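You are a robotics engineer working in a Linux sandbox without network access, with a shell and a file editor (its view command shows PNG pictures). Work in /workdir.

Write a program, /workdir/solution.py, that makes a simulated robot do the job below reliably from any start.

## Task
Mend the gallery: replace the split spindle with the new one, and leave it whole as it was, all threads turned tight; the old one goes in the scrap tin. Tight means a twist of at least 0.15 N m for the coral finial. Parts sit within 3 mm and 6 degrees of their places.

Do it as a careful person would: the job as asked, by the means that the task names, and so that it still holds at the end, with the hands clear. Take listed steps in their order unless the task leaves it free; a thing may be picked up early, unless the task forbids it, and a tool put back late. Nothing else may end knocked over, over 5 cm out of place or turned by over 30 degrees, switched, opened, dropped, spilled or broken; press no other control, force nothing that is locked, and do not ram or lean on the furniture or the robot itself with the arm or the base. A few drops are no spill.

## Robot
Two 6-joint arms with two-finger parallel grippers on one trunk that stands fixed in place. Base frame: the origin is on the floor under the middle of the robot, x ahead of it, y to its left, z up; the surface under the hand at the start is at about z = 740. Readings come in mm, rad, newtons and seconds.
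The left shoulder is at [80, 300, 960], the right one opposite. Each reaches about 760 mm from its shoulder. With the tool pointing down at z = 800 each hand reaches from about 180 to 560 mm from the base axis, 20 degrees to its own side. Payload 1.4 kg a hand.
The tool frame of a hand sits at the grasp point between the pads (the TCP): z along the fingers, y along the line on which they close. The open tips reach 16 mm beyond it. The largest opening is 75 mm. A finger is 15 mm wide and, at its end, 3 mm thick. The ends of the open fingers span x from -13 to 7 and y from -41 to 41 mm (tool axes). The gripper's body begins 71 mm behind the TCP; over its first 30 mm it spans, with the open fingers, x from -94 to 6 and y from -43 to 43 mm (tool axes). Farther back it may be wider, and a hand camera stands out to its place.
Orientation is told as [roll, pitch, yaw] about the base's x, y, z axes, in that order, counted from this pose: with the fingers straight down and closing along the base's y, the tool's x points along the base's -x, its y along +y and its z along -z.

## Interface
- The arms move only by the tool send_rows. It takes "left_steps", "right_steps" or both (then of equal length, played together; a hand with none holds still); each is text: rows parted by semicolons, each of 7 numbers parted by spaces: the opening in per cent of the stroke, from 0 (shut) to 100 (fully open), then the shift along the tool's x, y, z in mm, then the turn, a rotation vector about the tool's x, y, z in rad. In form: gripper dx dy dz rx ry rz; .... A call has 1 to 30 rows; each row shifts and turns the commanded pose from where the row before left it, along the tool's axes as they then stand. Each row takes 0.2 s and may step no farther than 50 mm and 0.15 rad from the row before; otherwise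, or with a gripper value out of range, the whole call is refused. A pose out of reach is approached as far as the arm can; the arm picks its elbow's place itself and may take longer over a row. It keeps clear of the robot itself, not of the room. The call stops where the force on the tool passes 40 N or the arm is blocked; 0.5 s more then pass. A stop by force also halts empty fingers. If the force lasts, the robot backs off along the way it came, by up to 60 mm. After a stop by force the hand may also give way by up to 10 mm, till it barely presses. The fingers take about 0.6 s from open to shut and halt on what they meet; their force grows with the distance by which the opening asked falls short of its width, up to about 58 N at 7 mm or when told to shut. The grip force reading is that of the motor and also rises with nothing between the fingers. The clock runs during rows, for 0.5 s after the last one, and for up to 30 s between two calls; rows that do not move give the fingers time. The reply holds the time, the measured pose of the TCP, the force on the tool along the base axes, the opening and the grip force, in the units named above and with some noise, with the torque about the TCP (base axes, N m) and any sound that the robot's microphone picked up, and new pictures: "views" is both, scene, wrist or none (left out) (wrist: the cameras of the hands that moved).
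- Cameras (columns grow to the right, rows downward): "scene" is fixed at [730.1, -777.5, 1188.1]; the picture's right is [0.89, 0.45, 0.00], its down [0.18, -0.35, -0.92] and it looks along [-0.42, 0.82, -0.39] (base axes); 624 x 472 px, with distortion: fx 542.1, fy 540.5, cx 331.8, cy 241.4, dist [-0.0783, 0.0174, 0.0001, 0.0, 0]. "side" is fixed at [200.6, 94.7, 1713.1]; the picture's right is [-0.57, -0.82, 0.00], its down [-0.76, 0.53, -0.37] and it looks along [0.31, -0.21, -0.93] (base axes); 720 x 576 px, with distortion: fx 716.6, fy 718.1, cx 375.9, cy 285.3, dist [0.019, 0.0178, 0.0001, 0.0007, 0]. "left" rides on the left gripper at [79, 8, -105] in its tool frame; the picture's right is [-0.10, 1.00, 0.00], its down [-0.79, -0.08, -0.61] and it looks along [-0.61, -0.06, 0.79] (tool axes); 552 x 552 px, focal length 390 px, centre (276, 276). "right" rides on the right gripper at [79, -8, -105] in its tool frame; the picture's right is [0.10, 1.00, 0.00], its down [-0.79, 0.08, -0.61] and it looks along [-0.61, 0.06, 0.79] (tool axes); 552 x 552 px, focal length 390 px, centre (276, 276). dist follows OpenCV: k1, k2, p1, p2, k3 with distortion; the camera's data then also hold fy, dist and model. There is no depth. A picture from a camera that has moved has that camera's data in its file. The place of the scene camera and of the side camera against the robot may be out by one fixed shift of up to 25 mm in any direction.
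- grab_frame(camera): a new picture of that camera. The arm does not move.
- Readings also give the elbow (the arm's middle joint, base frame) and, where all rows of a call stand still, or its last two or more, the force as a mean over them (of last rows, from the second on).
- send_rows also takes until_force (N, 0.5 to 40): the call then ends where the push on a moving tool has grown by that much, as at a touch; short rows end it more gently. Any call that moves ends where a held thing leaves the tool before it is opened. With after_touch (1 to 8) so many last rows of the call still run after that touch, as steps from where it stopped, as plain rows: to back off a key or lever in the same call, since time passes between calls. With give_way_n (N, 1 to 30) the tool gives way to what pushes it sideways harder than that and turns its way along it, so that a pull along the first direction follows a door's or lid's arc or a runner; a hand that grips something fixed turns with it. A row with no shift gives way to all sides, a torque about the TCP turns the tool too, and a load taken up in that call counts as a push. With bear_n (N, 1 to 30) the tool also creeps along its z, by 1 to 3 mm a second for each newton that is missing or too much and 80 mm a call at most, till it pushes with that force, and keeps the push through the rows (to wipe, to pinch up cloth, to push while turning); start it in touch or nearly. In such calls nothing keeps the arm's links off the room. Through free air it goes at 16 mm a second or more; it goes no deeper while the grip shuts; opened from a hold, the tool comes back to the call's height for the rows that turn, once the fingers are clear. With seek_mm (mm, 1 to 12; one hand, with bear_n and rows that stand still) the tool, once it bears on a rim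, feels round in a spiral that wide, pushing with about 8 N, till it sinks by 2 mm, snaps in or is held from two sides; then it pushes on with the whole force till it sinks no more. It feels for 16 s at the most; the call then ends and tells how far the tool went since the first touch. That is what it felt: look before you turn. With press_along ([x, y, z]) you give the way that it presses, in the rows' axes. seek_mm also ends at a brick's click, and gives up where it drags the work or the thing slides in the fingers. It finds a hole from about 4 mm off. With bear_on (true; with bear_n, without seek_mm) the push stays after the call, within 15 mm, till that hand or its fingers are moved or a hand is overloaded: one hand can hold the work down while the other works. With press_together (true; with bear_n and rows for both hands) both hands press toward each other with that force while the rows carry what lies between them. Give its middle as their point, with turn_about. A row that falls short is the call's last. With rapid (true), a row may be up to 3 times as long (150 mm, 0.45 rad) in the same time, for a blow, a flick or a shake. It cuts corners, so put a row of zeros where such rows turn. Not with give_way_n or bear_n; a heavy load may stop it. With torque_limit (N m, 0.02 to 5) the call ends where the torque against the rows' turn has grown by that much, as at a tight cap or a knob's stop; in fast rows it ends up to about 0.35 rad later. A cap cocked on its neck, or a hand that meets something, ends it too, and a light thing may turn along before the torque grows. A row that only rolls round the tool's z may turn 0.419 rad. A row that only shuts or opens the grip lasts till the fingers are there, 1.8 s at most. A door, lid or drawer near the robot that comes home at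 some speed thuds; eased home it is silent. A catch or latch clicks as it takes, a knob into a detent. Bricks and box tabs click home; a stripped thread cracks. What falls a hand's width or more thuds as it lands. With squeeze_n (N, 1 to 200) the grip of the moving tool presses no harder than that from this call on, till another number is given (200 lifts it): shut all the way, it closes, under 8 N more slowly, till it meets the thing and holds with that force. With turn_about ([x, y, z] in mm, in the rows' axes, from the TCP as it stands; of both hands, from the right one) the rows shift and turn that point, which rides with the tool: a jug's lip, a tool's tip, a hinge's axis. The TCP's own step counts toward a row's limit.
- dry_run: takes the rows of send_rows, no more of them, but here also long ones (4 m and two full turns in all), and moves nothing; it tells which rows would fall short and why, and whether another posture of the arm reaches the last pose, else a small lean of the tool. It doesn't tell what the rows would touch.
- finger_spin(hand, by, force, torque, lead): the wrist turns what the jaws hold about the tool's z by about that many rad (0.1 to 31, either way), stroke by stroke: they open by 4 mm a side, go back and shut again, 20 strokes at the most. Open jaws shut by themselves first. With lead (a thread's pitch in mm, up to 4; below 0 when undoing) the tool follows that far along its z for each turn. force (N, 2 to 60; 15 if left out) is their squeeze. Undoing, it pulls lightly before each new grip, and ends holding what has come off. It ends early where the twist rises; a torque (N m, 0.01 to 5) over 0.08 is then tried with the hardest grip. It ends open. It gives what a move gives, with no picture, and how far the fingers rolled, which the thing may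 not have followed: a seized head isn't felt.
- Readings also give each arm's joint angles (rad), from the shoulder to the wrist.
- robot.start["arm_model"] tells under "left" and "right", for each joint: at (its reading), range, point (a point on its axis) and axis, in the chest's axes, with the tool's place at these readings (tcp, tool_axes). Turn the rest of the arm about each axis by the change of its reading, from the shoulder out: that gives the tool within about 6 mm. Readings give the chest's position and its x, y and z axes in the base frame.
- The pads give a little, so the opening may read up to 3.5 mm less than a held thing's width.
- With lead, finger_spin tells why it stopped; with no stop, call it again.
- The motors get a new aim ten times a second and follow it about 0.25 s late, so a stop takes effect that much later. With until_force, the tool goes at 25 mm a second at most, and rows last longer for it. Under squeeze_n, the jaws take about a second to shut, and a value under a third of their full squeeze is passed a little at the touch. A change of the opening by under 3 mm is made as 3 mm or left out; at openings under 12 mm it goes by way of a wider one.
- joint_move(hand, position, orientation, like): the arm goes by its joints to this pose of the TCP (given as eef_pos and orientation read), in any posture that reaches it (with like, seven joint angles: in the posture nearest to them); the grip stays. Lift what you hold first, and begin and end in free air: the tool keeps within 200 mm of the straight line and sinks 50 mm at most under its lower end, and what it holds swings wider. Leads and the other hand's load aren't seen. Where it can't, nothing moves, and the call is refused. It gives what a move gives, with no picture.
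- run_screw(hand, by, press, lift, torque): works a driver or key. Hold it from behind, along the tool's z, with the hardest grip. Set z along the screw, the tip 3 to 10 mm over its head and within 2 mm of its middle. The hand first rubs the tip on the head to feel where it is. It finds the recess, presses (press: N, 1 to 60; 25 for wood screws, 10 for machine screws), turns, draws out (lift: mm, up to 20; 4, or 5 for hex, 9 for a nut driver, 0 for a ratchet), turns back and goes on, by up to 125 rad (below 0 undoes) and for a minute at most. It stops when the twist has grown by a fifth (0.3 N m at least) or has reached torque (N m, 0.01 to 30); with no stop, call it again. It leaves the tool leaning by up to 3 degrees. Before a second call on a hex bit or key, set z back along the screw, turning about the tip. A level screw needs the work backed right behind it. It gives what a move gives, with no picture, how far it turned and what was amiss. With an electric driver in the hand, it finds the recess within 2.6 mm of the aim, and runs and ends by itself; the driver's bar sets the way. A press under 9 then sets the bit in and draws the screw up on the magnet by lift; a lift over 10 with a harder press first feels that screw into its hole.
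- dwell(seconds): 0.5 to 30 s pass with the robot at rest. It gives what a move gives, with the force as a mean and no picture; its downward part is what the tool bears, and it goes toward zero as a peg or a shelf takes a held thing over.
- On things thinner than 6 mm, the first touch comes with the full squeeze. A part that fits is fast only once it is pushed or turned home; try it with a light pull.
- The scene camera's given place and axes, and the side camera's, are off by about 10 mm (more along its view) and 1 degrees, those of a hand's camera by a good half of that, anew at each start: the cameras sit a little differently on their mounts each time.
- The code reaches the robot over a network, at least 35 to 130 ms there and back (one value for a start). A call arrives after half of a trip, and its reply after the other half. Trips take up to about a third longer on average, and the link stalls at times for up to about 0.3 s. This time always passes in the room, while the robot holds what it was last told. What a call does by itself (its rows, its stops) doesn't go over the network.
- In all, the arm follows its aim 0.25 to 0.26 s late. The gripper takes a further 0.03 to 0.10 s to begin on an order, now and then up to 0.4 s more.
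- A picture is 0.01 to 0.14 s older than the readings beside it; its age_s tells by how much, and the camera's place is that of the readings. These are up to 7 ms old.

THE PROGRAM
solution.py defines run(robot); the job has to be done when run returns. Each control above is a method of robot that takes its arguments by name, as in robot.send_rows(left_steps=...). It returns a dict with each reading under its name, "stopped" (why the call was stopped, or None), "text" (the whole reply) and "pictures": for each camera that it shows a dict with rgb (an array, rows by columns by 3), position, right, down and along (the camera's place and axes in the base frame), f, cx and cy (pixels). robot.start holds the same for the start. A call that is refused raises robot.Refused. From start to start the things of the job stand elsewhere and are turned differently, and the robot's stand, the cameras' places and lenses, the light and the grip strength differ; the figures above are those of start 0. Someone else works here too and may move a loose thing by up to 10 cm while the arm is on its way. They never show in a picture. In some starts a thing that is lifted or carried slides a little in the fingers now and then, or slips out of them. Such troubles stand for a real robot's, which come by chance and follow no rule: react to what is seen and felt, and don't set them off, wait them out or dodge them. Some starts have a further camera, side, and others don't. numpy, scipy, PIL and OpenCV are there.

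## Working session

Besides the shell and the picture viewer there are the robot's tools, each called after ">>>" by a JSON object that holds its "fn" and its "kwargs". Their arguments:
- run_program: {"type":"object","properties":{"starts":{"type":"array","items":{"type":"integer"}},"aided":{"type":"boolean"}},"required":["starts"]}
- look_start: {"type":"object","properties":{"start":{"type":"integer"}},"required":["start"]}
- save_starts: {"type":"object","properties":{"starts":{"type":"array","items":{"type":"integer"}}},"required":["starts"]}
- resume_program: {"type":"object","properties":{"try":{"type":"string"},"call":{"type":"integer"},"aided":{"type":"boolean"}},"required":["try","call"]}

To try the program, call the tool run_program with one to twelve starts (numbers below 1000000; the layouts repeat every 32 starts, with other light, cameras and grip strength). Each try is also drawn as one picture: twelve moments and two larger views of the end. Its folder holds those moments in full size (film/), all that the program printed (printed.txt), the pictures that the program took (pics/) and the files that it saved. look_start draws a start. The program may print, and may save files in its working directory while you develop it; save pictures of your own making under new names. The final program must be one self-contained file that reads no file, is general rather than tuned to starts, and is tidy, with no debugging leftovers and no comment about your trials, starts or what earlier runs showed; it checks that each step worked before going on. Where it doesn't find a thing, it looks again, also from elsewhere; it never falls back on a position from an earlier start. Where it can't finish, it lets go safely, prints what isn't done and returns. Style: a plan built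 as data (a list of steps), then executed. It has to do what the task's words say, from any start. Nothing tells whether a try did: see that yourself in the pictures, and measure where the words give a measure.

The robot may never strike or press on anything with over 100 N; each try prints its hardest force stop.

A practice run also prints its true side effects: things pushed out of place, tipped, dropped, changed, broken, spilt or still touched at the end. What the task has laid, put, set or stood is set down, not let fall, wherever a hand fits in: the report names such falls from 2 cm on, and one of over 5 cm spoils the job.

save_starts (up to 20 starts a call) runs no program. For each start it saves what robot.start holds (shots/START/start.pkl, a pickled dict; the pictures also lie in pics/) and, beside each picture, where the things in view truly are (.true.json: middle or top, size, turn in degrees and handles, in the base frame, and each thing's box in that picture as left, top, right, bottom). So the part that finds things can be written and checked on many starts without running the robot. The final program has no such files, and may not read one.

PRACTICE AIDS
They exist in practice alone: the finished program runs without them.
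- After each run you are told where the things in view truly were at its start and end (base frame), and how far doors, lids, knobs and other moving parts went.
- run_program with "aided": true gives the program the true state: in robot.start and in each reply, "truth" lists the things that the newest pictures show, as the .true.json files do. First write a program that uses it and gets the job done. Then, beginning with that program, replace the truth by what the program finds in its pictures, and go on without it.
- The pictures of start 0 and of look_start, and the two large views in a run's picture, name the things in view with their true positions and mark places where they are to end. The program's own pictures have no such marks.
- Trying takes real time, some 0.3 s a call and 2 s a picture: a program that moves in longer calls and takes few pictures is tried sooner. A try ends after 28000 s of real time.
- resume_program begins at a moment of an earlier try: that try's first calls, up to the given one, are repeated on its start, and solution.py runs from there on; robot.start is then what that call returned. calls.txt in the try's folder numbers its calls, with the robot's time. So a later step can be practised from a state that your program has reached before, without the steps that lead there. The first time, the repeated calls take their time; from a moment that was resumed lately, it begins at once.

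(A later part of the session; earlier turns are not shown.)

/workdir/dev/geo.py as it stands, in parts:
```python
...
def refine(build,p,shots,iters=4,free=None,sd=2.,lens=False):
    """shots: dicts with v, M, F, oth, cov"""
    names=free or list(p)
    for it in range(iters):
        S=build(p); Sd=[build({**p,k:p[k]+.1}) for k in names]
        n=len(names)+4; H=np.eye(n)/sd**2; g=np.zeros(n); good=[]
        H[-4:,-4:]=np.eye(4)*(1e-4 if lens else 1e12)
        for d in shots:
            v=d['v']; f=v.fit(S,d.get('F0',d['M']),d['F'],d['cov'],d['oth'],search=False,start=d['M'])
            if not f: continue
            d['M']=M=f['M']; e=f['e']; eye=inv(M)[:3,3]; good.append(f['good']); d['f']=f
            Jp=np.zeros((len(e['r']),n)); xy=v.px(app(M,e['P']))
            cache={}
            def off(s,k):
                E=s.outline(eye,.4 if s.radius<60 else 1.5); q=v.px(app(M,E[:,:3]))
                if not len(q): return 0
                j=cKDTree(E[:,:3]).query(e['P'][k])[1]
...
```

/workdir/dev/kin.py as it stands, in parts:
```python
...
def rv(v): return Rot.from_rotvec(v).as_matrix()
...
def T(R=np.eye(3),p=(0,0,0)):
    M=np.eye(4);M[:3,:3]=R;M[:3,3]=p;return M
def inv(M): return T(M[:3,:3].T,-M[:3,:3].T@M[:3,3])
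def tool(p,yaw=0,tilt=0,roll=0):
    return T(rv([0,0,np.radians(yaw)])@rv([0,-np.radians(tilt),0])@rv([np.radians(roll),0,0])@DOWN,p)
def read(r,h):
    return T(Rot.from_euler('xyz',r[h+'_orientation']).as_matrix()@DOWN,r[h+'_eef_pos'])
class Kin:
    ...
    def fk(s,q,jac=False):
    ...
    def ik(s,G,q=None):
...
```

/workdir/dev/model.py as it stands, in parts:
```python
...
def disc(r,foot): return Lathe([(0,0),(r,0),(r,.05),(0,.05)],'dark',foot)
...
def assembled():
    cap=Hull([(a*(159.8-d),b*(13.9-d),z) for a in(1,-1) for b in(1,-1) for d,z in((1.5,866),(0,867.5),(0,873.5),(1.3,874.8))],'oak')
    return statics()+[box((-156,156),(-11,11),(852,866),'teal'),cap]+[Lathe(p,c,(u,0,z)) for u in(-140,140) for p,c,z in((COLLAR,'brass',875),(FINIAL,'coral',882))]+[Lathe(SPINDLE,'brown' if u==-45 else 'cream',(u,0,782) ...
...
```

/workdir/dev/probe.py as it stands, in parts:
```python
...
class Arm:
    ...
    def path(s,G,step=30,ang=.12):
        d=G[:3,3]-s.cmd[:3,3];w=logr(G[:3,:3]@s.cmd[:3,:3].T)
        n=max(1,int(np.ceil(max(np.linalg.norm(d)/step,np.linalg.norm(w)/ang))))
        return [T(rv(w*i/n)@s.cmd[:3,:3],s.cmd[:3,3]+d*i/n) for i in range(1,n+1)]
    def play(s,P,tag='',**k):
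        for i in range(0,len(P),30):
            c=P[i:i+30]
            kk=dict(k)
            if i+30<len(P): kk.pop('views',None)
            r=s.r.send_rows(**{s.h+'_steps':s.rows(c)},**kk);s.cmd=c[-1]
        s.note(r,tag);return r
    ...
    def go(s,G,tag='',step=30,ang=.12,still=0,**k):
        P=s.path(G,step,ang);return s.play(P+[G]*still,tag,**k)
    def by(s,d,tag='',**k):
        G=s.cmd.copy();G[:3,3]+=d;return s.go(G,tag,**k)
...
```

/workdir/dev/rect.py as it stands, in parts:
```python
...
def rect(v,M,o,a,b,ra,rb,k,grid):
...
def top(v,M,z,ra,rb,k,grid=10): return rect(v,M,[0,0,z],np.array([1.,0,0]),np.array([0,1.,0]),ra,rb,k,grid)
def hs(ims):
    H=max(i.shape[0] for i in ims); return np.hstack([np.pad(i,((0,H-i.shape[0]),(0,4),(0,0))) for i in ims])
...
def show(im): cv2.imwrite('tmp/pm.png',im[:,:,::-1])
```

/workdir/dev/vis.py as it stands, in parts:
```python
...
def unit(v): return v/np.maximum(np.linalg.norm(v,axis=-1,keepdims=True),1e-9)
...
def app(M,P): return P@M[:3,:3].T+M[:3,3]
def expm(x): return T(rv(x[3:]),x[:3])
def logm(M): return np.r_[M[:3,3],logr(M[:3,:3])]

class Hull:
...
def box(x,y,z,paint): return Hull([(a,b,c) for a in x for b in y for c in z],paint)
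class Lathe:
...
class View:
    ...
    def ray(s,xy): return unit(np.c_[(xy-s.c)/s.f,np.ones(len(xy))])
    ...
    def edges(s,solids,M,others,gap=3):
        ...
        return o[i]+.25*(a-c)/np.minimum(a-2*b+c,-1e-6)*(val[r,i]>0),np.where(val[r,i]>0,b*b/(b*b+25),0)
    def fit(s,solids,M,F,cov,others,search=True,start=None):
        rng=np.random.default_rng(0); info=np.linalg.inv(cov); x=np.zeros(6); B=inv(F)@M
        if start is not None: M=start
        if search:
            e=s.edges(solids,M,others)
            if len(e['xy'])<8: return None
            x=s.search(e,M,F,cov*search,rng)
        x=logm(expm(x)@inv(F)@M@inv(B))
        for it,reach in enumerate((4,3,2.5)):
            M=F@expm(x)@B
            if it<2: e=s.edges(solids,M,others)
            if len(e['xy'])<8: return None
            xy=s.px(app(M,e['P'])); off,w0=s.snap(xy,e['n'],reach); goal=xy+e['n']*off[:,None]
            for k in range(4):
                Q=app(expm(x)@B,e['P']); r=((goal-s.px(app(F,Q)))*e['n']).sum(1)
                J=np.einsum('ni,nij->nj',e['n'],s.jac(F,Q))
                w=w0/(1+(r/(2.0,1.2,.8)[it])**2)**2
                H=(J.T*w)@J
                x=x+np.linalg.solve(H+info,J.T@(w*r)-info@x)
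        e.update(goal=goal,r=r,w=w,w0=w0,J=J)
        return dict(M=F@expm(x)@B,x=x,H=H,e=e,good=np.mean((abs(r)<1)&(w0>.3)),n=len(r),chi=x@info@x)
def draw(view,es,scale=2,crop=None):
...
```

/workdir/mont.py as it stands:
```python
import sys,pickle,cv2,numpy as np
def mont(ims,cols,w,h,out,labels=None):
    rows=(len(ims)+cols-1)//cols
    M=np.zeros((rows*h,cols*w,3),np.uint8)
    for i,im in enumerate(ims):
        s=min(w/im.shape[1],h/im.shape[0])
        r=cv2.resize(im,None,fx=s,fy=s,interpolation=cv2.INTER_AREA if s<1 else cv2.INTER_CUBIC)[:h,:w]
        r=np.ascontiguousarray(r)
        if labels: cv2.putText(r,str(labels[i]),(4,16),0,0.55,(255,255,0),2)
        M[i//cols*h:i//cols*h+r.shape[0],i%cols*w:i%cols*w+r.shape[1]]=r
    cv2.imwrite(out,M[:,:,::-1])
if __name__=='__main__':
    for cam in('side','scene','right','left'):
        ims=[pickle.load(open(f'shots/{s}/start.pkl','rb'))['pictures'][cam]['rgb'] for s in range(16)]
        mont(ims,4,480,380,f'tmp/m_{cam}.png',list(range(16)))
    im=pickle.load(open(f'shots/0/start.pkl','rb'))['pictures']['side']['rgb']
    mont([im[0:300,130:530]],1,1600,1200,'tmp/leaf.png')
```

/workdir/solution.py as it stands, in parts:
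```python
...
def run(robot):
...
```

View /workdir/tmp/pm.png

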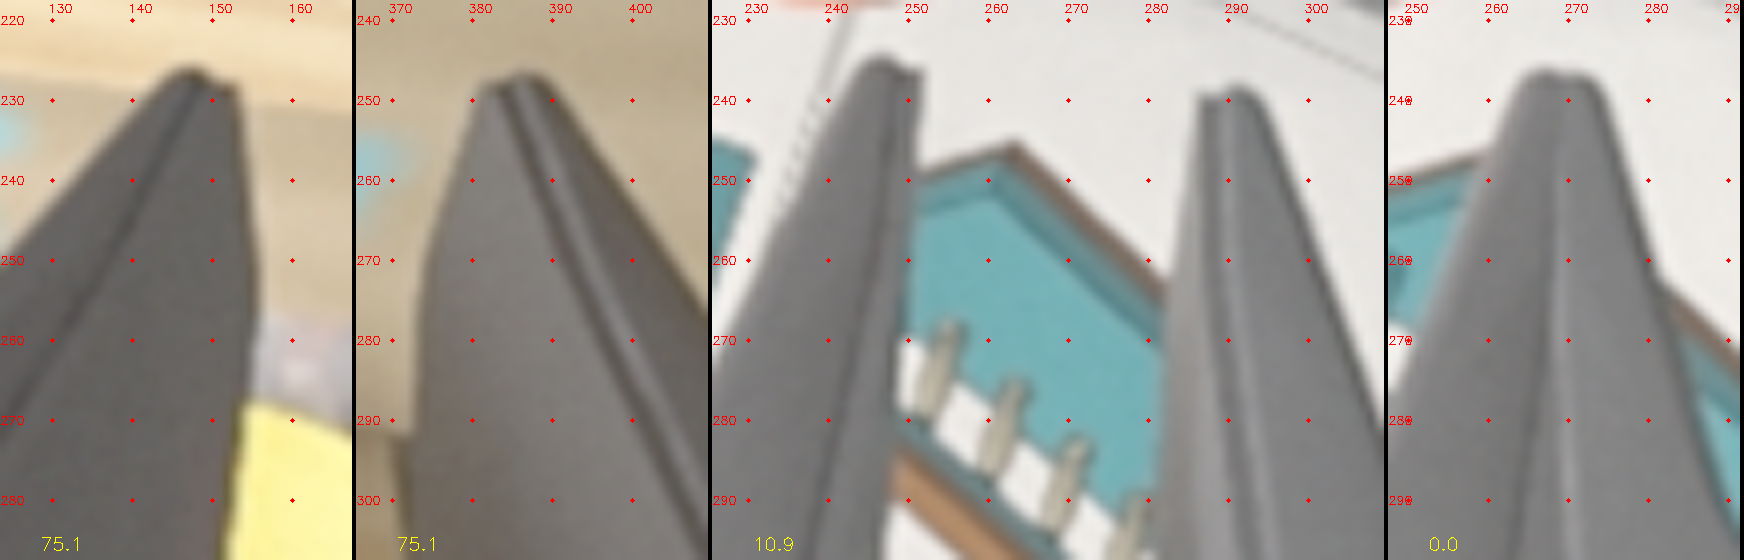

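```bash
cd /workdir; python3 - <<'E'
s=open('dev/vis.py').read()
s=s.replace("search=True,start=None):","search=True,start=None,gap=3):").replace("if it<2: e=s.edges(solids,M,others)","if it<2: e=s.edges(solids,M,others,gap)")
open('dev/vis.py','w').write(s)
s=open('dev/geo.py').read()
s=s.replace("start=d['M'])","start=d['M'],gap=d.get('gap',3))")
open('dev/geo.py','w').write(s)
E
cat > dev/t6.py <<'E'
import sys,pickle
sys.path[:0]=['dev','.']
from rect import *
from geo import *
from mont import mont
np.set_printoptions(precision=2,suppress=True,linewidth=200)
p=dict(x0=5,zt=15.9,xt=-1,tt=2.9,zk=9,xk=-8,tk=4.6,zm=-4,tm=7.5,xm=-21,zb=-35,tb=19,xb=-45)
def build(p,op=75.1):
    globals().update(p)
    lv=[(zt,xt,tt),(zk,xk,tk),(zm,xm,tm),(zb,xb,tb)]
    return [Hull([(x,s*(op/2+y),z) for z,b,d in l for x,y in((x0,0),(x0,d),(b,0),(b,2))],'hand') for s in(1,-1) for l in(lv[:3],lv[2:])]
L=pickle.load(open('runs/004_start3/log.pkl','rb'))
r=L[20]['r'];v=View(r['pictures']['right'])
def mount(v,r,h): return inv(v.given)@read(r,h)
F=mount(v,r,'right')
a,b=v.ray(np.array([[147.3,226.0],[386.7,246.4]]))
t=np.linalg.lstsq(np.c_[-a,b],F[:3,1]*78.9)[0];y=unit(b*t[1]-a*t[0])
R=rv(np.cross(F[:3,1],y))@F[:3,:3];Fm=T(R,(a*t[0]+b*t[1])/2-R@[5,0,16]);print(inv(Fm)[:3,3],np.degrees(np.cross(F[:3,1],y)))
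body=box((-94,10),(-70,70),(-100,-48),'hand')
shots=[dict(v=View(L[i]['r']['pictures']['right']),M=Fm,F0=Fm,F=np.eye(4),cov=np.eye(6)*1e-14,oth=[(body,Fm)],gap=1.2) for i in(0,9,10,20,22,23,25,26,27)]
refine(build,p,shots,7,free=[k for k in p if k not in('zb','zt','x0')],sd=1)
ims=[draw(shots[3]['v'],[shots[3]['f']['e']],4,((390,290),70))]
cov=np.diag([4,4,10,.01,.01,.01])**2
def cal(r,h):
    v=View(r['pictures'][h]);F=mount(v,r,h);S=build(p,r[h+'_opening'])
    f=v.fit(S,F,np.eye(4),cov,[(body,F)],gap=1.2)
    f=v.fit(S,F,np.eye(4),cov,[(body,f['M'])],.1,f['M'],gap=1.2)
    return v,F,f
for h,LL in(('right',L[:28:2]+pickle.load(open('runs/003_start3/log.pkl','rb'))[56:60]),('left',L)):
  for l in LL:
    if h in l['r'].get('pictures',{}):
        v,F,f=cal(l['r'],h);print(h,l['r'][h+'_opening'],app(f['M'],np.array([5,0,16.])),np.degrees(f['x'][3:]),round(f['good'],2))
ims.append(draw(v,[f['e']],4,((180,270),70)))
X=[]
for s in range(34):
    st=pickle.load(open(f'shots/{s}/start.pkl','rb'))
    for h in('left','right'):
        v,F,f=cal(st,h);X.append(np.r_[logm(inv(F)@f['M']),f['good']])
X=np.array(X);print(X.mean(0),X.std(0),np.sort(X[:,6])[:8])
show(hs(ims))
E
export OMP_NUM_THREADS=1; time python3 dev/t6.py | grep -v lens
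```

```text
[ 73.1   -4.68 -93.1 ] [ 0.    0.   -0.04]
{'xt': -5.45, 'tt': 2.74, 'zk': 12.3, 'xk': -9.45, 'tk': 3.1, 'zm': -1.43, 'tm': 5.6, 'xm': -21.07, 'tb': 19.35, 'xb': -42.43}
right 75.1 [ -1.9  -12.37 127.09] [2.2  0.05 0.32] 0.61
right 75.1 [ -2.02 -12.49 127.22] [2.26 0.45 0.18] 0.56
right 75.1 [ -1.86 -12.34 127.01] [2.22 0.06 0.43] 0.6
right 75.1 [ -1.86 -12.45 127.16] [2.33 0.1  0.44] 0.56
right 75.1 [ -1.56 -11.82 126.88] [ 1.84 -0.64  0.7 ] 0.56
right 75.1 [ -1.59 -12.05 126.83] [ 1.99 -0.45  0.75] 0.6
right 75.1 [ -1.83 -12.44 127.13] [2.27 0.05 0.34] 0.56
right 75.1 [ -1.89 -12.7  127.39] [1.86 0.31 0.57] 0.61
right 75.1 [ -1.81 -12.5  127.37] [ 2.13 -0.23  0.6 ] 0.56
right 75.1 [ -1.65 -12.17 126.87] [ 2.11 -0.4   0.64] 0.6
right 75.1 [ -1.51 -11.9  127.08] [ 1.81 -0.92  0.9 ] 0.56
right 44.9 [ -1.59 -10.1  125.96] [-0.1  -1.24  1.21] 0.53
right 25.2 [ -2.47 -10.33 127.89] [ 0.19  0.76 -0.4 ] 0.52
right 10.9 [ -2.36  -8.42 112.31] [ 0.    0.76 -0.72] 0.52
left 75.1 [ -0.12 -21.87 151.33] [ 2.1  -0.02  0.36] 0.7
left 75.1 [ -0.14 -21.84 151.21] [2.08 0.12 0.37] 0.68
left 0.0 [ -0.16 -15.3  128.37] [-0.48  0.19  0.51] 0.81
left 75.1 [ -0.13 -21.83 151.26] [2.07 0.15 0.31] 0.71
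left 75.1 [ -0.17 -21.85 151.24] [2.09 0.23 0.36] 0.67
left 75.1 [ -0.11 -21.86 151.28] [ 2.27 -0.09  0.3 ] 0.62
left 75.1 [ -0.16 -21.9  151.23] [2.2  0.19 0.27] 0.66
left 75.1 [ -0.14 -21.85 151.19] [2.18 0.17 0.27] 0.66
left 75.1 [ -0.07 -21.5  151.78] [1.54 0.28 0.4 ] 0.65
left 75.1 [ -0.19 -21.93 151.31] [1.95 0.45 0.41] 0.66
left 75.1 [ -0.13 -21.96 151.41] [2.15 0.   0.45] 0.68
left 75.1 [ -0.15 -21.85 151.28] [2.2  0.15 0.33] 0.68
left 75.1 [ -0.11 -21.81 151.2 ] [2.12 0.17 0.42] 0.69
[ 1.24  0.7  -0.45  0.    0.03  0.    0.63] [4.79 3.79 6.11 0.01 0.01 0.01 0.03] [0.58 0.59 0.59 0.59 0.59 0.6  0.6  0.6 ]
real	0m40.337s
user	0m36.362s
sys	0m2.140s
```

View /workdir/tmp/pm.png

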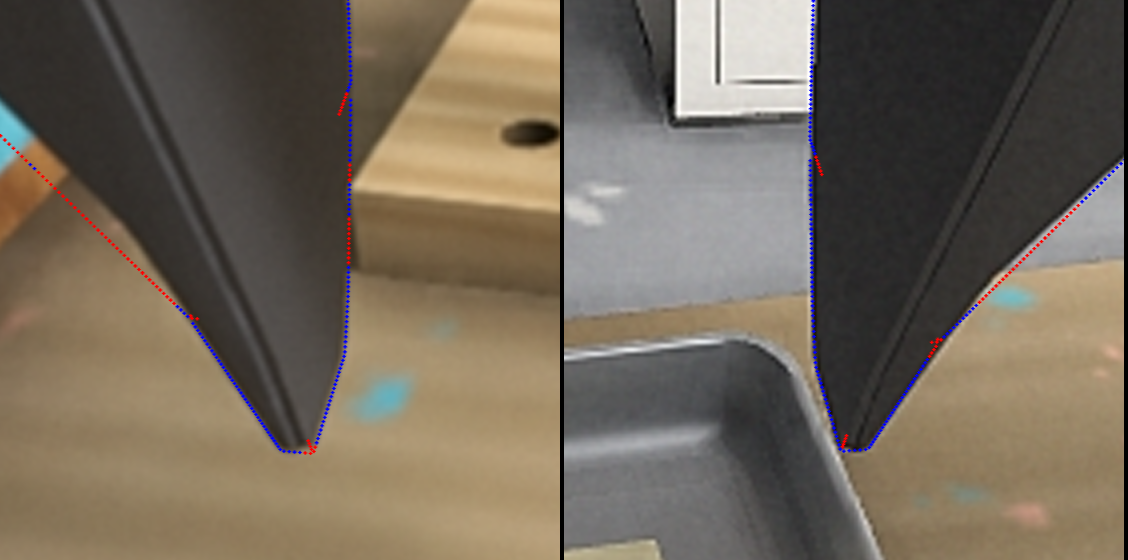

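```bash
cd /workdir; sed -i 's/^p=dict(x0=5.*/p=dict(x0=5,zt=15.8,xt=0,tt=2.7,zk=12.3,xk=-9.4,tk=3.1,zm=-10,tm=6.9,xm=-27,zb=-35,tb=17.3,xb=-42.4)/' dev/t6.py; export OMP_NUM_THREADS=1; time python3 dev/t6.py | grep -v lens | awk 'NR<4||NR%3==0'
```

```text
[ 73.1   -4.68 -93.1 ] [ 0.    0.   -0.04]
{'xt': -5.66, 'tt': 2.8, 'zk': 9.54, 'xk': -12.29, 'tk': 3.1, 'zm': -9.35, 'tm': 6.9, 'xm': -26.5, 'tb': 17.02, 'xb': -41.45}
right 75.1 [ -2.05 -12.78 128.01] [-0.03  0.23  0.09] 0.85
right 75.1 [ -2.04 -12.76 128.04] [-0.    0.26  0.24] 0.84
right 75.1 [ -2.01 -12.81 128.08] [0.01 0.14 0.12] 0.83
right 75.1 [ -2.02 -12.78 127.98] [-0.01  0.18  0.17] 0.85
right 25.2 [ -1.99 -12.59 128.04] [-0.35  0.13  0.39] 0.75
left 75.1 [ -0.15 -22.19 152.02] [-0.14  0.27  0.37] 0.87
left 75.1 [ -0.14 -22.13 151.96] [-0.16  0.33  0.39] 0.87
left 75.1 [ -0.12 -22.14 151.93] [-0.12  0.34  0.37] 0.85
left 75.1 [ -0.15 -22.19 152.13] [-0.16  0.25  0.41] 0.83
[ 1.63  0.63  0.22 -0.   -0.01 -0.    0.85] [4.78 3.79 6.09 0.01 0.01 0.01 0.02] [0.75 0.79 0.8  0.82 0.82 0.82 0.83 0.83]
real	0m40.644s
user	0m35.601s
sys	0m2.218s
```

View /workdir/tmp/pm.png

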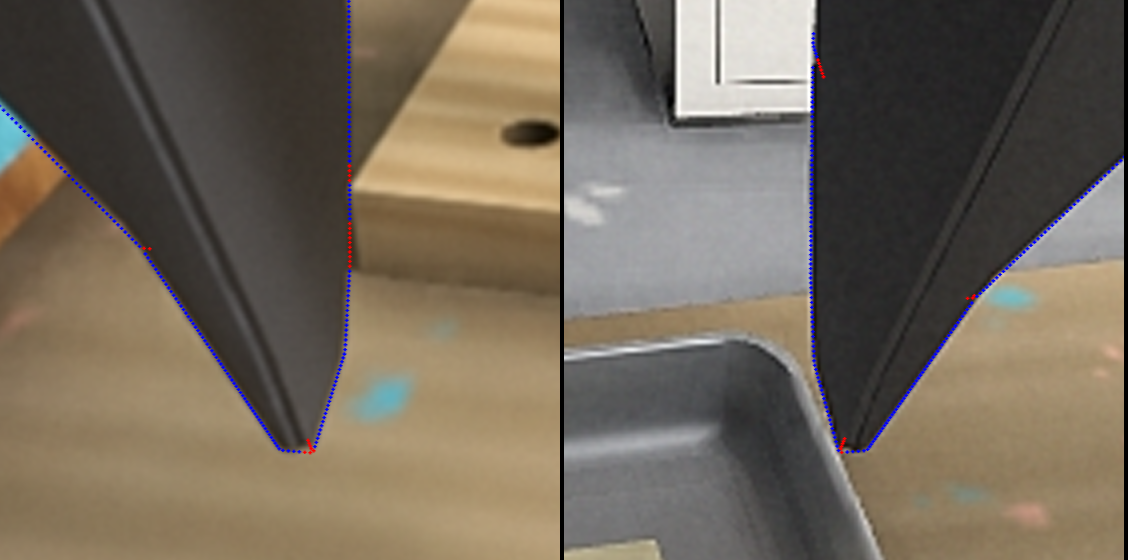

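```bash
cd /workdir; cat >> dev/model.py <<'E'
FINGER=[(15.8,-4.2,2.8),(9.5,-10.8,3.1),(-9.35,-25,6.9),(-35,-40,17),(-70,-60,31)]
def fingers(op,n=4):
    return [Hull([(x,s*(op/2+y),z) for z,b,d in l for x,y in((6.5,0),(6.5,d),(b,0),(b,2))],'hand') for s in(1,-1) for l in(FINGER[:3],FINGER[2:n])]
def gripper(op): return fingers(op,5)+[box((-94,10),(-70,70),(-130,-55),'hand')]
def mount(v,r,h):
    F=inv(v.given)@read(r,h);S=fingers(r[h+'_opening']);cov=np.diag([4,4,10,.01,.01,.01])**2;body=box((-94,10),(-70,70),(-100,-48),'hand')
    f=v.fit(S,F,np.eye(4),cov,[(body,F)],gap=1.2)
    return v.fit(S,F,np.eye(4),cov,[(body,f['M'])],.1,f['M'],gap=1.2)['M']
E
cat > dev/t8.py <<'E'
import sys,pickle
sys.path[:0]=['dev','.']
from rect import *
from geo import *
from model import *
from mont import mont
D=pickle.load(open('tmp/poses.pkl','rb'))
p=dict(pu=150,pv0=-85,pv1=15,ku0=200,ku1=375,kv0=-40,kv1=60,kz=766,hr=4.5,bu0=90,bu1=100,bv0=-221,bv1=-126,bz=760,nr=2.5,nz=758,nv=-105,dv=-165,dw=7,dz=760,dz2=764,wz=751.5,wz0=740,wu=430,wv0=-235,wv1=105)
A=assembled()
def build(p):
    globals().update(p)
    pin=lambda h:[(0,0),(nr,0),(nr,h-1.5),(nr-1.3,h),(0,h)]
    return A[:1]+A[2:]+[box((-wu,wu),(wv0,wv1),(wz0,wz),'wood'),box((-pu,pu),(pv0,pv1),(752,772),'oak'),box((ku0,ku1),(kv0,kv1),(752,kz),'wood')]+[disc(hr,(u,v,kz)) for u,v in[(220,-20),(310,-20),(355,-20),(220,40),(265,40),(310,40)]]+[box((s*bu0,s*bu1),(bv0,bv1),(752,bz),'wood') for s in(1,-1)]+[x for u in(230,300) for x in(Lathe(pin(nz-752),'wood',(u,nv,752)),box((u-dw,u+dw),(dv-dw,dv+dw),(752,dz),'wood'),Lathe(pin(dz2-dz),'wood',(u,dv,dz)))]
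shots=[];MT={}
for k,d in D.items():
    d['v']=View(d['r']['pictures'][d['h']])
    if (k[0],d['h']) not in MT: MT[k[0],d['h']]=mount(d['v'],d['r'],d['h'])
    d['F']=MT[k[0],d['h']]
    d.update(oth=[(s,d['F']) for s in gripper(d['r'][d['h']+'_opening'])],cov=np.diag([8,8,8,.04,.04,.04])**2);shots.append(d)
d=D['runs/004_start3',20];show(top(d['v'],d['M'],760,(200,330),(-200,-90),6))
refine(build,p,shots,4)
mont([draw(D['runs/004_start3',i]['v'],[D['runs/004_start3',i]['f']['e']]) for i in(20,21,24)],3,600,600,'tmp/pm.png')
for d in shots:
    d['H']=d['f']['H'];d['good']=d['f']['good'];d['n']=d['f']['n'];[d.pop(k) for k in('v','oth','f')]
pickle.dump(D,open('tmp/poses.pkl','wb'))
E
export OMP_NUM_THREADS=1; time python3 dev/t8.py
```

```text
0 good 0.852 lens f cx cy k1% [-0. -0.  0.  0.]
1 good 0.857 lens f cx cy k1% [0. 0. 0. 0.]
2 good 0.86 lens f cx cy k1% [-0.  0.  0.  0.]
3 good 0.861 lens f cx cy k1% [0. 0. 0. 0.]
{'pu': 148.52, 'pv0': -85.86, 'pv1': 15.62, 'ku0': 199.95, 'ku1': 375.05, 'kv0': -40.03, 'kv1': 59.98, 'kz': 765.89, 'hr': 4.22, 'bu0': 90.39, 'bu1': 99.92, 'bv0': -220.95, 'bv1': -125.25, 'bz': 759.46, 'nr': 2.33, 'nz': 757.84, 'nv': -104.94, 'dv': -165.65, 'dw': 6.87, 'dz': 760.1, 'dz2': 763.8, 'wz': 751.77, 'wz0': 740.0, 'wu': 429.54, 'wv0': -234.58, 'wv1': 104.28}
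real	0m38.217s
user	0m37.265s
sys	0m0.953s
```

View /workdir/tmp/pm.png

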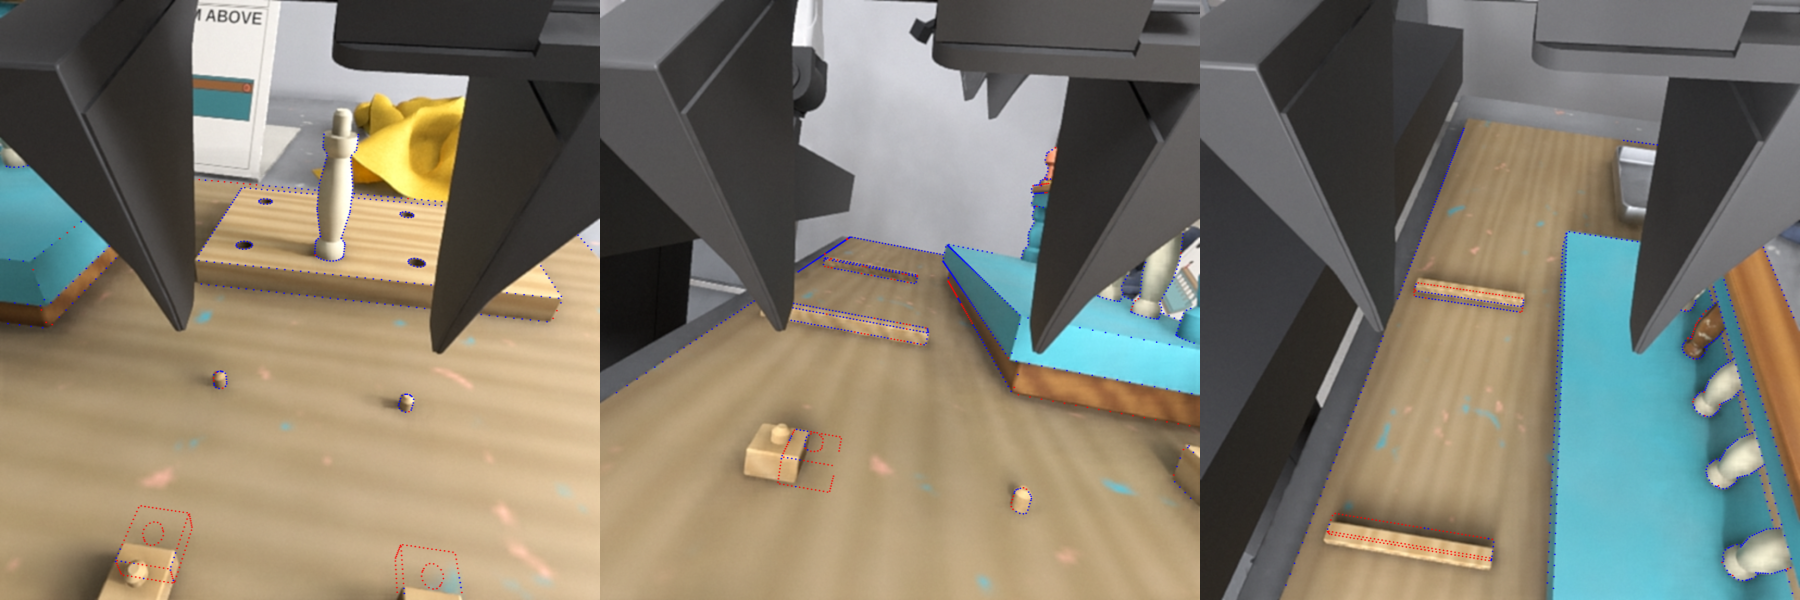

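```bash
cd /workdir; sed -i 's/dv=-165/dv=-175/; s/bu0=90,bu1=100/bu0=95,bu1=105/; s/pu=150,pv0=-85,pv1=15/pu=148,pv0=-87,pv1=17/' dev/t8.py
sed -i "s/^refine(build,p,shots,4)/for d in shots: d['M']=d['v'].fit(build(p),d['M'],d['F'],d['cov']\/9,d['oth'])['M']\nrefine(build,p,shots,4)/" dev/t8.py
export OMP_NUM_THREADS=1; python3 dev/t8.py | tail -2
cat > dev/t9.py <<'E'
import sys,pickle
sys.path[:0]=['dev','.']
from model import *
from scipy.optimize import least_squares
np.set_printoptions(precision=2,suppress=True,linewidth=200)
D=pickle.load(open('tmp/poses.pkl','rb'))
G=T(rv([0,0,-np.pi/2]),[408,-10,0])
st=pickle.load(open('shots/3/start.pkl','rb'))
for run in('runs/004_start3','runs/004_start35'):
  for h in('right','left'):
    k=Kin(st,h);S=[(i,d) for (r,i),d in D.items() if r==run and d['h']==h and d['good']>.7]
    Q=[np.delete(d['r'][h+'_joint angles'],2) for i,d in S];Xr=[read(d['r'],h) for i,d in S];Xt=[G@inv(d['M'])@d['F'] for i,d in S]
    print(run,h,'fk vs read',np.abs([logm(inv(a)@k.fk(q))*[1,1,1,57,57,57] for a,q in zip(Xr,Q)]).max(0))
    def tau(q):
        M,J,P=k.fk(q,True);A=J[3:].T
        ms=[(1,(P[1]+P[2])/2,1.2),(2,(P[2]+P[3])/2,1.0),(3,P[4],.45),(4,P[5],.4),(5,app(M,np.array([-44,0,-90.])),.7)]
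        return np.array([sum(m*9.81e-3*A[j]@np.cross(c-P[j],[0,0,-1]) for l,c,m in ms if l>=j) for j in range(6)])
    TA=[tau(q) for q in Q]
    Ls=[np.linalg.cholesky(np.linalg.inv(np.linalg.inv(d['H']/4+1e-4*np.eye(6))+np.diag([.5,.5,.5,.002,.002,.002])**2)).T for i,d in S]
    def res(x,raw=False):
        R=[logm(inv(expm(x[18:24])@k.fk(q+x[:6]+x[6:12]*t)@expm(x[12:18]))@X) for q,t,X in zip(Q,TA,Xt)]
        if raw: return np.array(R)
        return np.r_[np.concatenate([L@r for L,r in zip(Ls,R)]),x/np.r_[[.05]*6,[.02]*6,[3]*3,[.02]*3,[2]*3,[.005]*3]]
    x=least_squares(res,np.zeros(24),x_scale=np.r_[[.01]*12,[1]*3,[.01]*3,[1]*3,[.01]*3],loss='soft_l1').x
    R=res(x,True)*[1,1,1,57,57,57]
    print(' off',np.degrees(x[:6]),'comp deg/Nm',np.degrees(x[6:12]),'tool',x[12:18]*[1,1,1,57,57,57],'base',x[18:]*[1,1,1,57,57,57]);print(' rms',R.std(0))
    if run.endswith('3') and h=='right':
        for (i,d),r,t in zip(S,R,TA): print(i,r,np.sqrt(np.diag(np.linalg.inv(d['H'])))[[0,1,2]],t)
E
python3 dev/t9.py
```

```text
3 good 0.912 lens f cx cy k1% [-0.  0.  0.  0.]
{'pu': 148.45, 'pv0': -85.89, 'pv1': 15.97, 'ku0': 199.95, 'ku1': 375.05, 'kv0': -40.04, 'kv1': 59.97, 'kz': 765.87, 'hr': 4.22, 'bu0': 95.31, 'bu1': 104.56, 'bv0': -220.94, 'bv1': -125.24, 'bz': 759.88, 'nr': 2.4, 'nz': 757.49, 'nv': -104.84, 'dv': -175.09, 'dw': 6.8, 'dz': 759.76, 'dz2': 763.16, 'wz': 751.73, 'wz0': 740.0, 'wu': 429.57, 'wv0': -234.42, 'wv1': 104.31}
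runs/004_start3 right fk vs read [0.68 0.51 0.53 0.1  0.18 0.12]
 off [ 0.28 -0.26  0.33 -5.43  0.33 -1.3 ] comp deg/Nm [-0.    0.05 -0.03  0.2   0.84 -0.  ] tool [-0.71 -0.01 -0.91  0.2  -0.52 -0.19] base [-8.12  3.99  0.07  0.08 -0.77 -0.21]
 rms [0.86 0.82 1.14 0.12 0.18 0.17]
0 [ 0.53  0.25  0.2  -0.   -0.16 -0.16] [0.23 0.29 0.15] [ 0.    8.65  5.21  0.14 -0.    0.  ]
3 [-1.78  1.06  2.83 -0.04  0.06  0.39] [0.71 0.8  2.19] [ 0.    3.86  6.56  1.49 -0.08 -0.  ]
5 [-1.33  0.35  2.62  0.04  0.09  0.36] [0.69 0.78 2.15] [ 0.    3.86  6.56  1.49 -0.08 -0.  ]
6 [-0.11  2.03  1.64  0.24  0.09  0.21] [0.51 0.54 1.53] [ 0.    5.54  6.53  1.49 -0.07 -0.  ]
9 [ 2.31  1.66 -2.85  0.18 -0.73 -0.03] [0.71 0.6  0.55] [ 0.    3.36  6.24  1.3  -0.25 -0.  ]
10 [ 0.41  0.78 -0.69  0.09  0.08  0.09] [0.1  0.17 0.2 ] [ 0.    4.7   5.7   1.36 -0.21 -0.  ]
11 [ 0.12 -0.61 -0.04  0.25 -0.    0.13] [0.12 0.09 0.13] [ 0.    4.77  5.24  1.35 -0.22 -0.  ]
12 [-0.67 -0.68  0.02  0.2   0.05  0.11] [0.03 0.06 0.07] [ 0.    5.67  4.28  1.32 -0.24 -0.  ]
13 [-0.74 -0.83  0.38  0.14 -0.03  0.08] [0.02 0.07 0.06] [ 0.    7.06  4.51  1.18 -0.31 -0.  ]
14 [-0.16 -0.92  0.16  0.22  0.03  0.02] [0.03 0.1  0.07] [ 0.    8.06  4.77  1.36 -0.2  -0.  ]
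17 [ 0.88 -0.16 -0.54  0.06  0.08  0.12] [0.07 0.06 0.12] [ 0.    6.66  4.91  0.63  0.48 -0.  ]
18 [ 0.02 -0.48  0.1   0.    0.04  0.04] [0.13 0.1  0.16] [ 0.    3.45  5.91  1.23  0.14 -0.  ]
19 [ 0.42 -0.32  0.14 -0.06  0.16  0.01] [0.06 0.07 0.12] [ 0.    4.04  4.17  1.38 -0.04 -0.  ]
20 [ 0.03  0.58 -0.11 -0.06  0.01 -0.24] [0.05 0.06 0.12] [ 0.    5.08  4.11  0.49 -0.02 -0.  ]
21 [-0.01 -0.38  0.1  -0.05 -0.03 -0.17] [0.06 0.06 0.11] [ 0.    3.74  3.52  0.28  0.42 -0.  ]
22 [-0.18 -0.74 -0.82 -0.   -0.04  0.21] [0.04 0.08 0.09] [ 0.    4.85  4.15  0.75  0.24 -0.  ]
23 [ 0.37 -0.29 -0.12 -0.05  0.    0.2 ] [0.13 0.14 0.11] [ 0.    8.15  4.84  0.45  0.06 -0.  ]
24 [-1.58  1.15  0.15 -0.18  0.01 -0.07] [0.13 0.21 0.13] [0.   7.03 5.19 0.16 0.   0.  ]
25 [-0.39  0.74 -0.32  0.08  0.1  -0.09] [0.19 0.07 0.17] [ 0.   10.54  5.52  0.46  0.13 -0.  ]
26 [-0.09  0.49  0.3  -0.13  0.   -0.17] [0.22 0.19 0.13] [0.   6.7  5.22 0.18 0.   0.  ]
27 [ 0.28 -0.03 -0.02  0.06 -0.17 -0.16] [0.15 0.16 0.12] [0.   6.05 4.96 0.16 0.   0.  ]
runs/004_start3 left fk vs read [0.69 0.59 0.62 0.1  0.11 0.03]
 off [-0.79  0.5  -0.13  1.88 -2.06 -3.85] comp deg/Nm [0.   0.02 0.09 0.22 3.06 0.  ] tool [-0.22  0.03  0.21  0.18 -0.58  0.38] base [21.74  0.32 -0.68 -0.03 -0.84 -0.27]
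 rms [0.33 0.49 0.38 0.08 0.05 0.09]
runs/004_start35 right fk vs read [0.67 0.59 0.38 0.1  0.14 0.15]
 off [ 0.25 -0.31  0.05 -5.41  0.33 -1.43] comp deg/Nm [ 0.    0.06  0.01  0.19  0.73 -0.  ] tool [-0.67  0.06 -1.06  0.04 -0.39 -0.21] base [-9.48  3.26 -0.12  0.04 -0.71 -0.21]
 rms [0.6  1.04 1.04 0.15 0.16 0.17]
runs/004_start35 left fk vs read [0.73 0.34 0.42 0.07 0.1  0.11]
 off [-0.79 -0.18  0.11  1.85 -2.06 -3.75] comp deg/Nm [-0.    0.06  0.04  0.62  2.01  0.  ] tool [ 0.36  0.29  1.12 -0.03 -0.39  0.35] base [19.81  0.65 -1.1   0.02 -0.72 -0.25]
 rms [2.39 0.33 0.48 0.08 0.11 0.13]
```

```bash
cd /workdir
cat > solution.py <<'E'
import sys
sys.path.insert(0,'/workdir/dev')
from probe import *
def run(robot):
    sys.stdout=open('out.txt','w')
    a=Arm(robot,'right');k=Kin(robot.start,'right');rng=np.random.default_rng(0)
    a.by([0,0,90],'up')
    R=[]
    for P in (tool([330,-290,985],0,20),tool([480,-150,990],70,30)):
        a.go(P,'mv');q0=k.ik(P)[0]
        def do(qs,tag):
            r=a.play([k.fk(q) for q in qs],tag);M=read(r,'right');q=k.ik(M,q0)[0]
            R.append((tag,np.degrees(q-qs[-1]),M[:3,3]-a.cmd[:3,3],np.array(r['right_contact_force'])))
        for s in(1,-1,1,-1):
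            do([q0+np.radians(s*x)*np.ones(6) for x in np.linspace(-1,1.2,8)],f'slow{s}')
        for s in(1,-1):
            for x in np.linspace(-1,1.2,12): do([q0+np.radians(s*x)*np.ones(6)],f'step{s}')
        for A,n,hold in((.5,10,1),(.8,12,1),(1.2,14,1),(.6,10,2)):
            for i in range(6):
                q=q0+np.radians(rng.normal(size=6)*.8)
                do([q,q]+[q+np.radians(A*(1-j/n)*(-1)**j)*np.array([1,1,-1,1,1,1]) for j in range(n) for _ in range(hold)]+[q],f'dither{A}_{hold}')
    pickle.dump(R,open('R.pkl','wb'));sys.stdout.flush()
E
cat > dev/t10.py <<'E'
import pickle,sys,numpy as np
np.set_printoptions(precision=2,suppress=True,linewidth=200)
for run in sys.argv[1:]:
    R=pickle.load(open(run+'/R.pkl','rb'));n=len(R)//2
    for part in(R[:n],R[n:]):
        print(run)
        for t in dict.fromkeys(r[0] for r in part):
            S=[r for r in part if r[0]==t]
            if t[:4]=='step': S=S[5:]
            q=np.array([r[1] for r in S]);p=np.array([r[2] for r in S])
            print(f'{t:12}',q.mean(0),q.std(0),p.mean(0),p.std(0))
E
```

```text
(no output)
```

>>> {"fn": "run_program", "kwargs": {"starts": [3,12]}}

```text
start 3: the program ran to its end; ended at 248 s after 107 calls; force stops 0; side effects: none; picture: runs/005_start3/film.png
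truly, at the start (base frame, mm): spindle middle [408.0, 80.0, 822.0], turned -90.0 degrees; spindle middle [388.0, -275.0, 796.0], turned -90.0 degrees; spindle middle [408.0, -10.0, 822.0], turned -90.0 degrees; spindle middle [408.0, -55.0, 822.0], turned -90.0 degrees; spindle middle [408.0, -100.0, 822.0], turned -90.0 degrees; gallery rail middle [408.0, -10.0, 859.0], turned -90.0 degrees; oak capping strip middle [408.0, -10.0, 870.0], turned -90.0 degrees; brass collar middle [408.0, 130.0, 878.0], turned -90.0 degrees; brass collar middle [408.0, -150.0, 878.0], turned -90.0 degrees; coral finial middle [408.0, 130.0, 899.0], turned -90.0 degrees; coral finial middle [408.0, -150.0, 899.0], turned -90.0 degrees; split spindle middle [408.0, 35.0, 822.0], turned -90.0 degrees; scrap tray top [428.0, 290.0, 756.0], turned -90.0 degrees; scrap tin middle [428.0, 290.0, 764.0], turned -90.0 degrees; paint-spattered t-shirt middle [675.0, 364.0, 780.0], its own corners (two of the hem, then the upper outer ends) [[557.0, 373.0, 742.0], [686.0, 383.0, 741.0], [573.0, 258.0, 741.0], [602.0, 433.0, 741.0]], the middle of its top edge [808.0, 338.0, 746.0], 13% lying open; repair work board middle [343.0, -10.0, 753.0], turned -90.0 degrees
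truly, at the end (base frame, mm): spindle middle [408.0, 80.0, 822.0], turned -90.0 degrees; spindle middle [388.0, -275.0, 796.0], turned -90.0 degrees; spindle middle [408.0, -10.0, 822.0], turned -90.0 degrees; spindle middle [408.0, -55.0, 822.0], turned -90.0 degrees; spindle middle [408.0, -100.0, 822.0], turned -90.0 degrees; gallery rail middle [408.0, -10.0, 859.0], turned -90.0 degrees; oak capping strip middle [408.0, -10.0, 870.0], turned -90.0 degrees; brass collar middle [408.0, 130.0, 878.0], turned -90.0 degrees; brass collar middle [408.0, -150.0, 878.0], turned -90.0 degrees; coral finial middle [408.0, 130.0, 899.0], turned -90.0 degrees; coral finial middle [408.0, -150.0, 899.0], turned -90.0 degrees; split spindle middle [408.0, 35.0, 822.0], turned -90.0 degrees; scrap tray top [428.0, 290.0, 756.0], turned -90.0 degrees; scrap tin middle [428.0, 290.0, 764.0], turned -90.0 degrees; gallery leaflet middle [655.0, -2.0, 873.0], turned -94.0 degrees; dresser gallery middle [373.0, -10.0, 822.0], turned -90.0 degrees

start 12: the program ran to its end; ended at 250 s after 107 calls; force stops 0; side effects: none; picture: runs/005_start12/film.png
truly, at the start (base frame, mm): spindle middle [458.0, -70.0, 822.0], turned -90.0 degrees; spindle middle [438.0, -425.0, 796.0], turned -90.0 degrees; spindle middle [458.0, -160.0, 822.0], turned -90.0 degrees; spindle middle [458.0, -205.0, 822.0], turned -90.0 degrees; spindle middle [458.0, -250.0, 822.0], turned -90.0 degrees; gallery rail middle [458.0, -160.0, 859.0], turned -90.0 degrees; oak capping strip middle [458.0, -160.0, 870.0], turned -90.0 degrees; brass collar middle [458.0, -20.0, 878.0], turned -90.0 degrees; brass collar middle [458.0, -300.0, 878.0], turned -90.0 degrees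; coral finial middle [458.0, -20.0, 899.0], turned -90.0 degrees; coral finial middle [458.0, -300.0, 899.0], turned -90.0 degrees; split spindle middle [458.0, -115.0, 822.0], turned -90.0 degrees; scrap tray top [478.0, 140.0, 756.0], turned -90.0 degrees; dresser gallery middle [423.0, -160.0, 822.0], turned -90.0 degrees; repair work board middle [393.0, -160.0, 753.0], turned -90.0 degrees; scrap tin middle [478.0, 140.0, 764.0], turned -90.0 degrees
truly, at the end (base frame, mm): spindle middle [458.0, -70.0, 822.0], turned -90.0 degrees; spindle middle [438.0, -425.0, 796.0], turned -90.0 degrees; spindle middle [458.0, -160.0, 822.0], turned -90.0 degrees; spindle middle [458.0, -205.0, 822.0], turned -90.0 degrees; spindle middle [458.0, -250.0, 822.0], turned -90.0 degrees; gallery rail middle [458.0, -160.0, 859.0], turned -90.0 degrees; oak capping strip middle [458.0, -160.0, 870.0], turned -90.0 degrees; brass collar middle [458.0, -20.0, 878.0], turned -90.0 degrees; brass collar middle [458.0, -300.0, 878.0], turned -90.0 degrees; coral finial middle [458.0, -20.0, 899.0], turned -90.0 degrees; coral finial middle [458.0, -300.0, 899.0], turned -90.0 degrees; split spindle middle [458.0, -115.0, 822.0], turned -90.0 degrees; scrap tray top [478.0, 140.0, 756.0], turned -90.0 degrees; scrap tin middle [478.0, 140.0, 764.0], turned -90.0 degrees; dresser gallery middle [423.0, -160.0, 822.0], turned -90.0 degrees; repair work board middle [393.0, -160.0, 753.0], turned -90.0 degrees
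```

```bash
cd /workdir; python3 dev/t10.py runs/005_*
```

```text
runs/005_start12
slow1        [-0.35 -0.32 -0.15 -0.17 -0.48 -0.41] [0.04 0.12 0.24 0.24 0.11 0.1 ] [ 1.25 -0.46  2.13] [0.05 0.05 0.55]
slow-1       [0.09 0.34 0.33 0.3  0.18 0.14] [0.11 0.03 0.11 0.11 0.09 0.21] [-2.32 -0.02 -3.59] [0.   0.45 0.35]
step1        [-0.28  0.02 -0.17 -0.28 -0.43 -0.25] [0.09 0.14 0.17 0.13 0.16 0.17] [ 1.88 -0.13  0.92] [0.48 0.35 0.8 ]
step-1       [-0.08  0.32  0.17  0.39 -0.02 -0.  ] [0.12 0.1  0.11 0.11 0.19 0.19] [-2.13 -0.39 -2.58] [0.16 0.43 0.63]
dither0.5_1  [-0.15  0.03 -0.    0.06 -0.21 -0.12] [0.1  0.13 0.14 0.08 0.06 0.1 ] [-0.2  -0.23 -0.18] [0.33 0.49 0.5 ]
dither0.8_1  [-0.15  0.09 -0.07  0.11 -0.22 -0.15] [0.07 0.12 0.11 0.1  0.1  0.13] [-0.12 -0.15 -0.1 ] [0.42 0.22 0.23]
dither1.2_1  [-0.18  0.07  0.02  0.07 -0.23 -0.19] [0.11 0.06 0.13 0.12 0.07 0.12] [-0.34 -0.34 -0.47] [0.14 0.47 0.44]
dither0.6_2  [-0.29  0.13 -0.16  0.11 -0.31 -0.27] [0.11 0.06 0.13 0.1  0.16 0.14] [ 0.27 -0.66  0.18] [0.33 0.27 0.43]
runs/005_start12
slow1        [-0.36 -0.29 -0.16 -0.05 -0.44 -0.29] [0.07 0.05 0.12 0.01 0.03 0.19] [ 1.46 -1.26  3.16] [0.45 0.25 0.3 ]
slow-1       [-0.14  0.68 -0.29  0.59 -0.22 -0.02] [0.   0.18 0.3  0.14 0.05 0.2 ] [-0.71 -0.64 -4.04] [0.75 0.05 0.1 ]
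step1        [-0.41 -0.4  -0.01 -0.03 -0.52 -0.31] [0.11 0.12 0.09 0.2  0.12 0.15] [ 0.81 -1.61  3.27] [0.53 0.65 0.82]
step-1       [-0.05  0.32  0.07  0.19 -0.07  0.17] [0.06 0.12 0.19 0.19 0.13 0.12] [-0.84 -0.36 -2.95] [0.46 0.33 0.16]
dither0.5_1  [-0.2   0.2  -0.27  0.25 -0.35 -0.06] [0.02 0.14 0.23 0.18 0.05 0.06] [ 0.26 -0.48 -0.04] [0.25 0.17 0.92]
dither0.8_1  [-0.18 -0.03  0.02  0.06 -0.26  0.03] [0.11 0.1  0.21 0.18 0.08 0.12] [-0.1  -0.73  0.2 ] [0.28 0.89 0.86]
dither1.2_1  [-0.26 -0.12  0.18  0.01 -0.29 -0.09] [0.06 0.07 0.15 0.12 0.08 0.16] [-0.24 -1.32  0.09] [0.24 0.33 0.6 ]
dither0.6_2  [-0.19 -0.02  0.12  0.07 -0.3  -0.07] [0.04 0.06 0.1  0.09 0.08 0.09] [-0.43 -0.79 -0.4 ] [0.34 0.19 0.67]
runs/005_start3
slow1        [-0.16 -0.24 -0.09 -0.29 -0.18 -0.27] [0.12 0.02 0.01 0.01 0.06 0.  ] [ 1.55 -0.31  1.59] [0.05 0.7  0.  ]
slow-1       [0.16 0.28 0.34 0.19 0.35 0.25] [0.11 0.12 0.19 0.1  0.04 0.05] [-1.92 -0.07 -3.25] [0.4 0.7 0.4]
step1        [-0.14 -0.05 -0.19 -0.26 -0.31 -0.28] [0.09 0.13 0.11 0.09 0.11 0.16] [1.86 0.14 1.3 ] [0.44 0.34 0.69]
step-1       [0.22 0.4  0.1  0.41 0.22 0.18] [0.13 0.07 0.09 0.11 0.18 0.16] [-1.94  0.49 -2.66] [0.42 0.31 0.44]
dither0.5_1  [ 0.04  0.04 -0.01  0.13 -0.04 -0.08] [0.09 0.06 0.07 0.2  0.1  0.09] [-0.47  0.21 -0.21] [0.62 0.46 0.32]
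dither0.8_1  [ 0.03  0.04 -0.    0.07 -0.21 -0.11] [0.1  0.08 0.05 0.13 0.08 0.08] [-0.33  0.65 -0.21] [0.53 0.24 0.27]
dither1.2_1  [-0.04  0.03  0.03  0.03 -0.12 -0.07] [0.13 0.05 0.07 0.08 0.13 0.1 ] [-0.26  0.08 -0.32] [0.38 0.52 0.25]
dither0.6_2  [-0.21  0.16 -0.14  0.12 -0.26 -0.37] [0.07 0.13 0.14 0.14 0.12 0.1 ] [ 0.17 -0.49 -0.09] [0.22 0.29 0.4 ]
runs/005_start3
slow1        [-0.35 -0.08 -0.69  0.2  -0.52 -0.38] [0.01 0.17 0.14 0.01 0.08 0.12] [ 2.36 -0.67  4.21] [0.65 0.25 0.45]
slow-1       [-0.05  0.8  -0.65  0.61  0.04  0.07] [0.03 0.07 0.24 0.19 0.03 0.09] [ 0.39 -0.38 -3.2 ] [0.05 0.2  0.55]
step1        [-0.33 -0.2  -0.1   0.09 -0.47 -0.5 ] [0.07 0.17 0.34 0.25 0.13 0.13] [ 0.73 -1.27  2.24] [0.65 0.32 1.08]
step-1       [-0.01  0.51 -0.14  0.51 -0.07  0.03] [0.06 0.07 0.12 0.12 0.08 0.14] [-1.28 -0.22 -3.55] [0.46 0.32 0.78]
dither0.5_1  [-0.08  0.17 -0.16  0.18 -0.22 -0.06] [0.04 0.14 0.19 0.2  0.09 0.12] [-0.04 -0.03 -0.42] [0.21 0.12 0.76]
dither0.8_1  [-0.08  0.05  0.05  0.08 -0.26 -0.  ] [0.04 0.1  0.25 0.25 0.14 0.15] [-0.48  0.01 -0.5 ] [0.33 0.28 0.66]
dither1.2_1  [-0.13 -0.1   0.31 -0.04 -0.2  -0.03] [0.07 0.15 0.14 0.09 0.14 0.05] [-0.76 -0.67 -0.73] [0.47 0.27 0.69]
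dither0.6_2  [-0.11 -0.05  0.34 -0.14 -0.22  0.  ] [0.08 0.2  0.32 0.29 0.18 0.22] [-0.51 -0.35 -1.1 ] [0.29 0.31 0.73]
```

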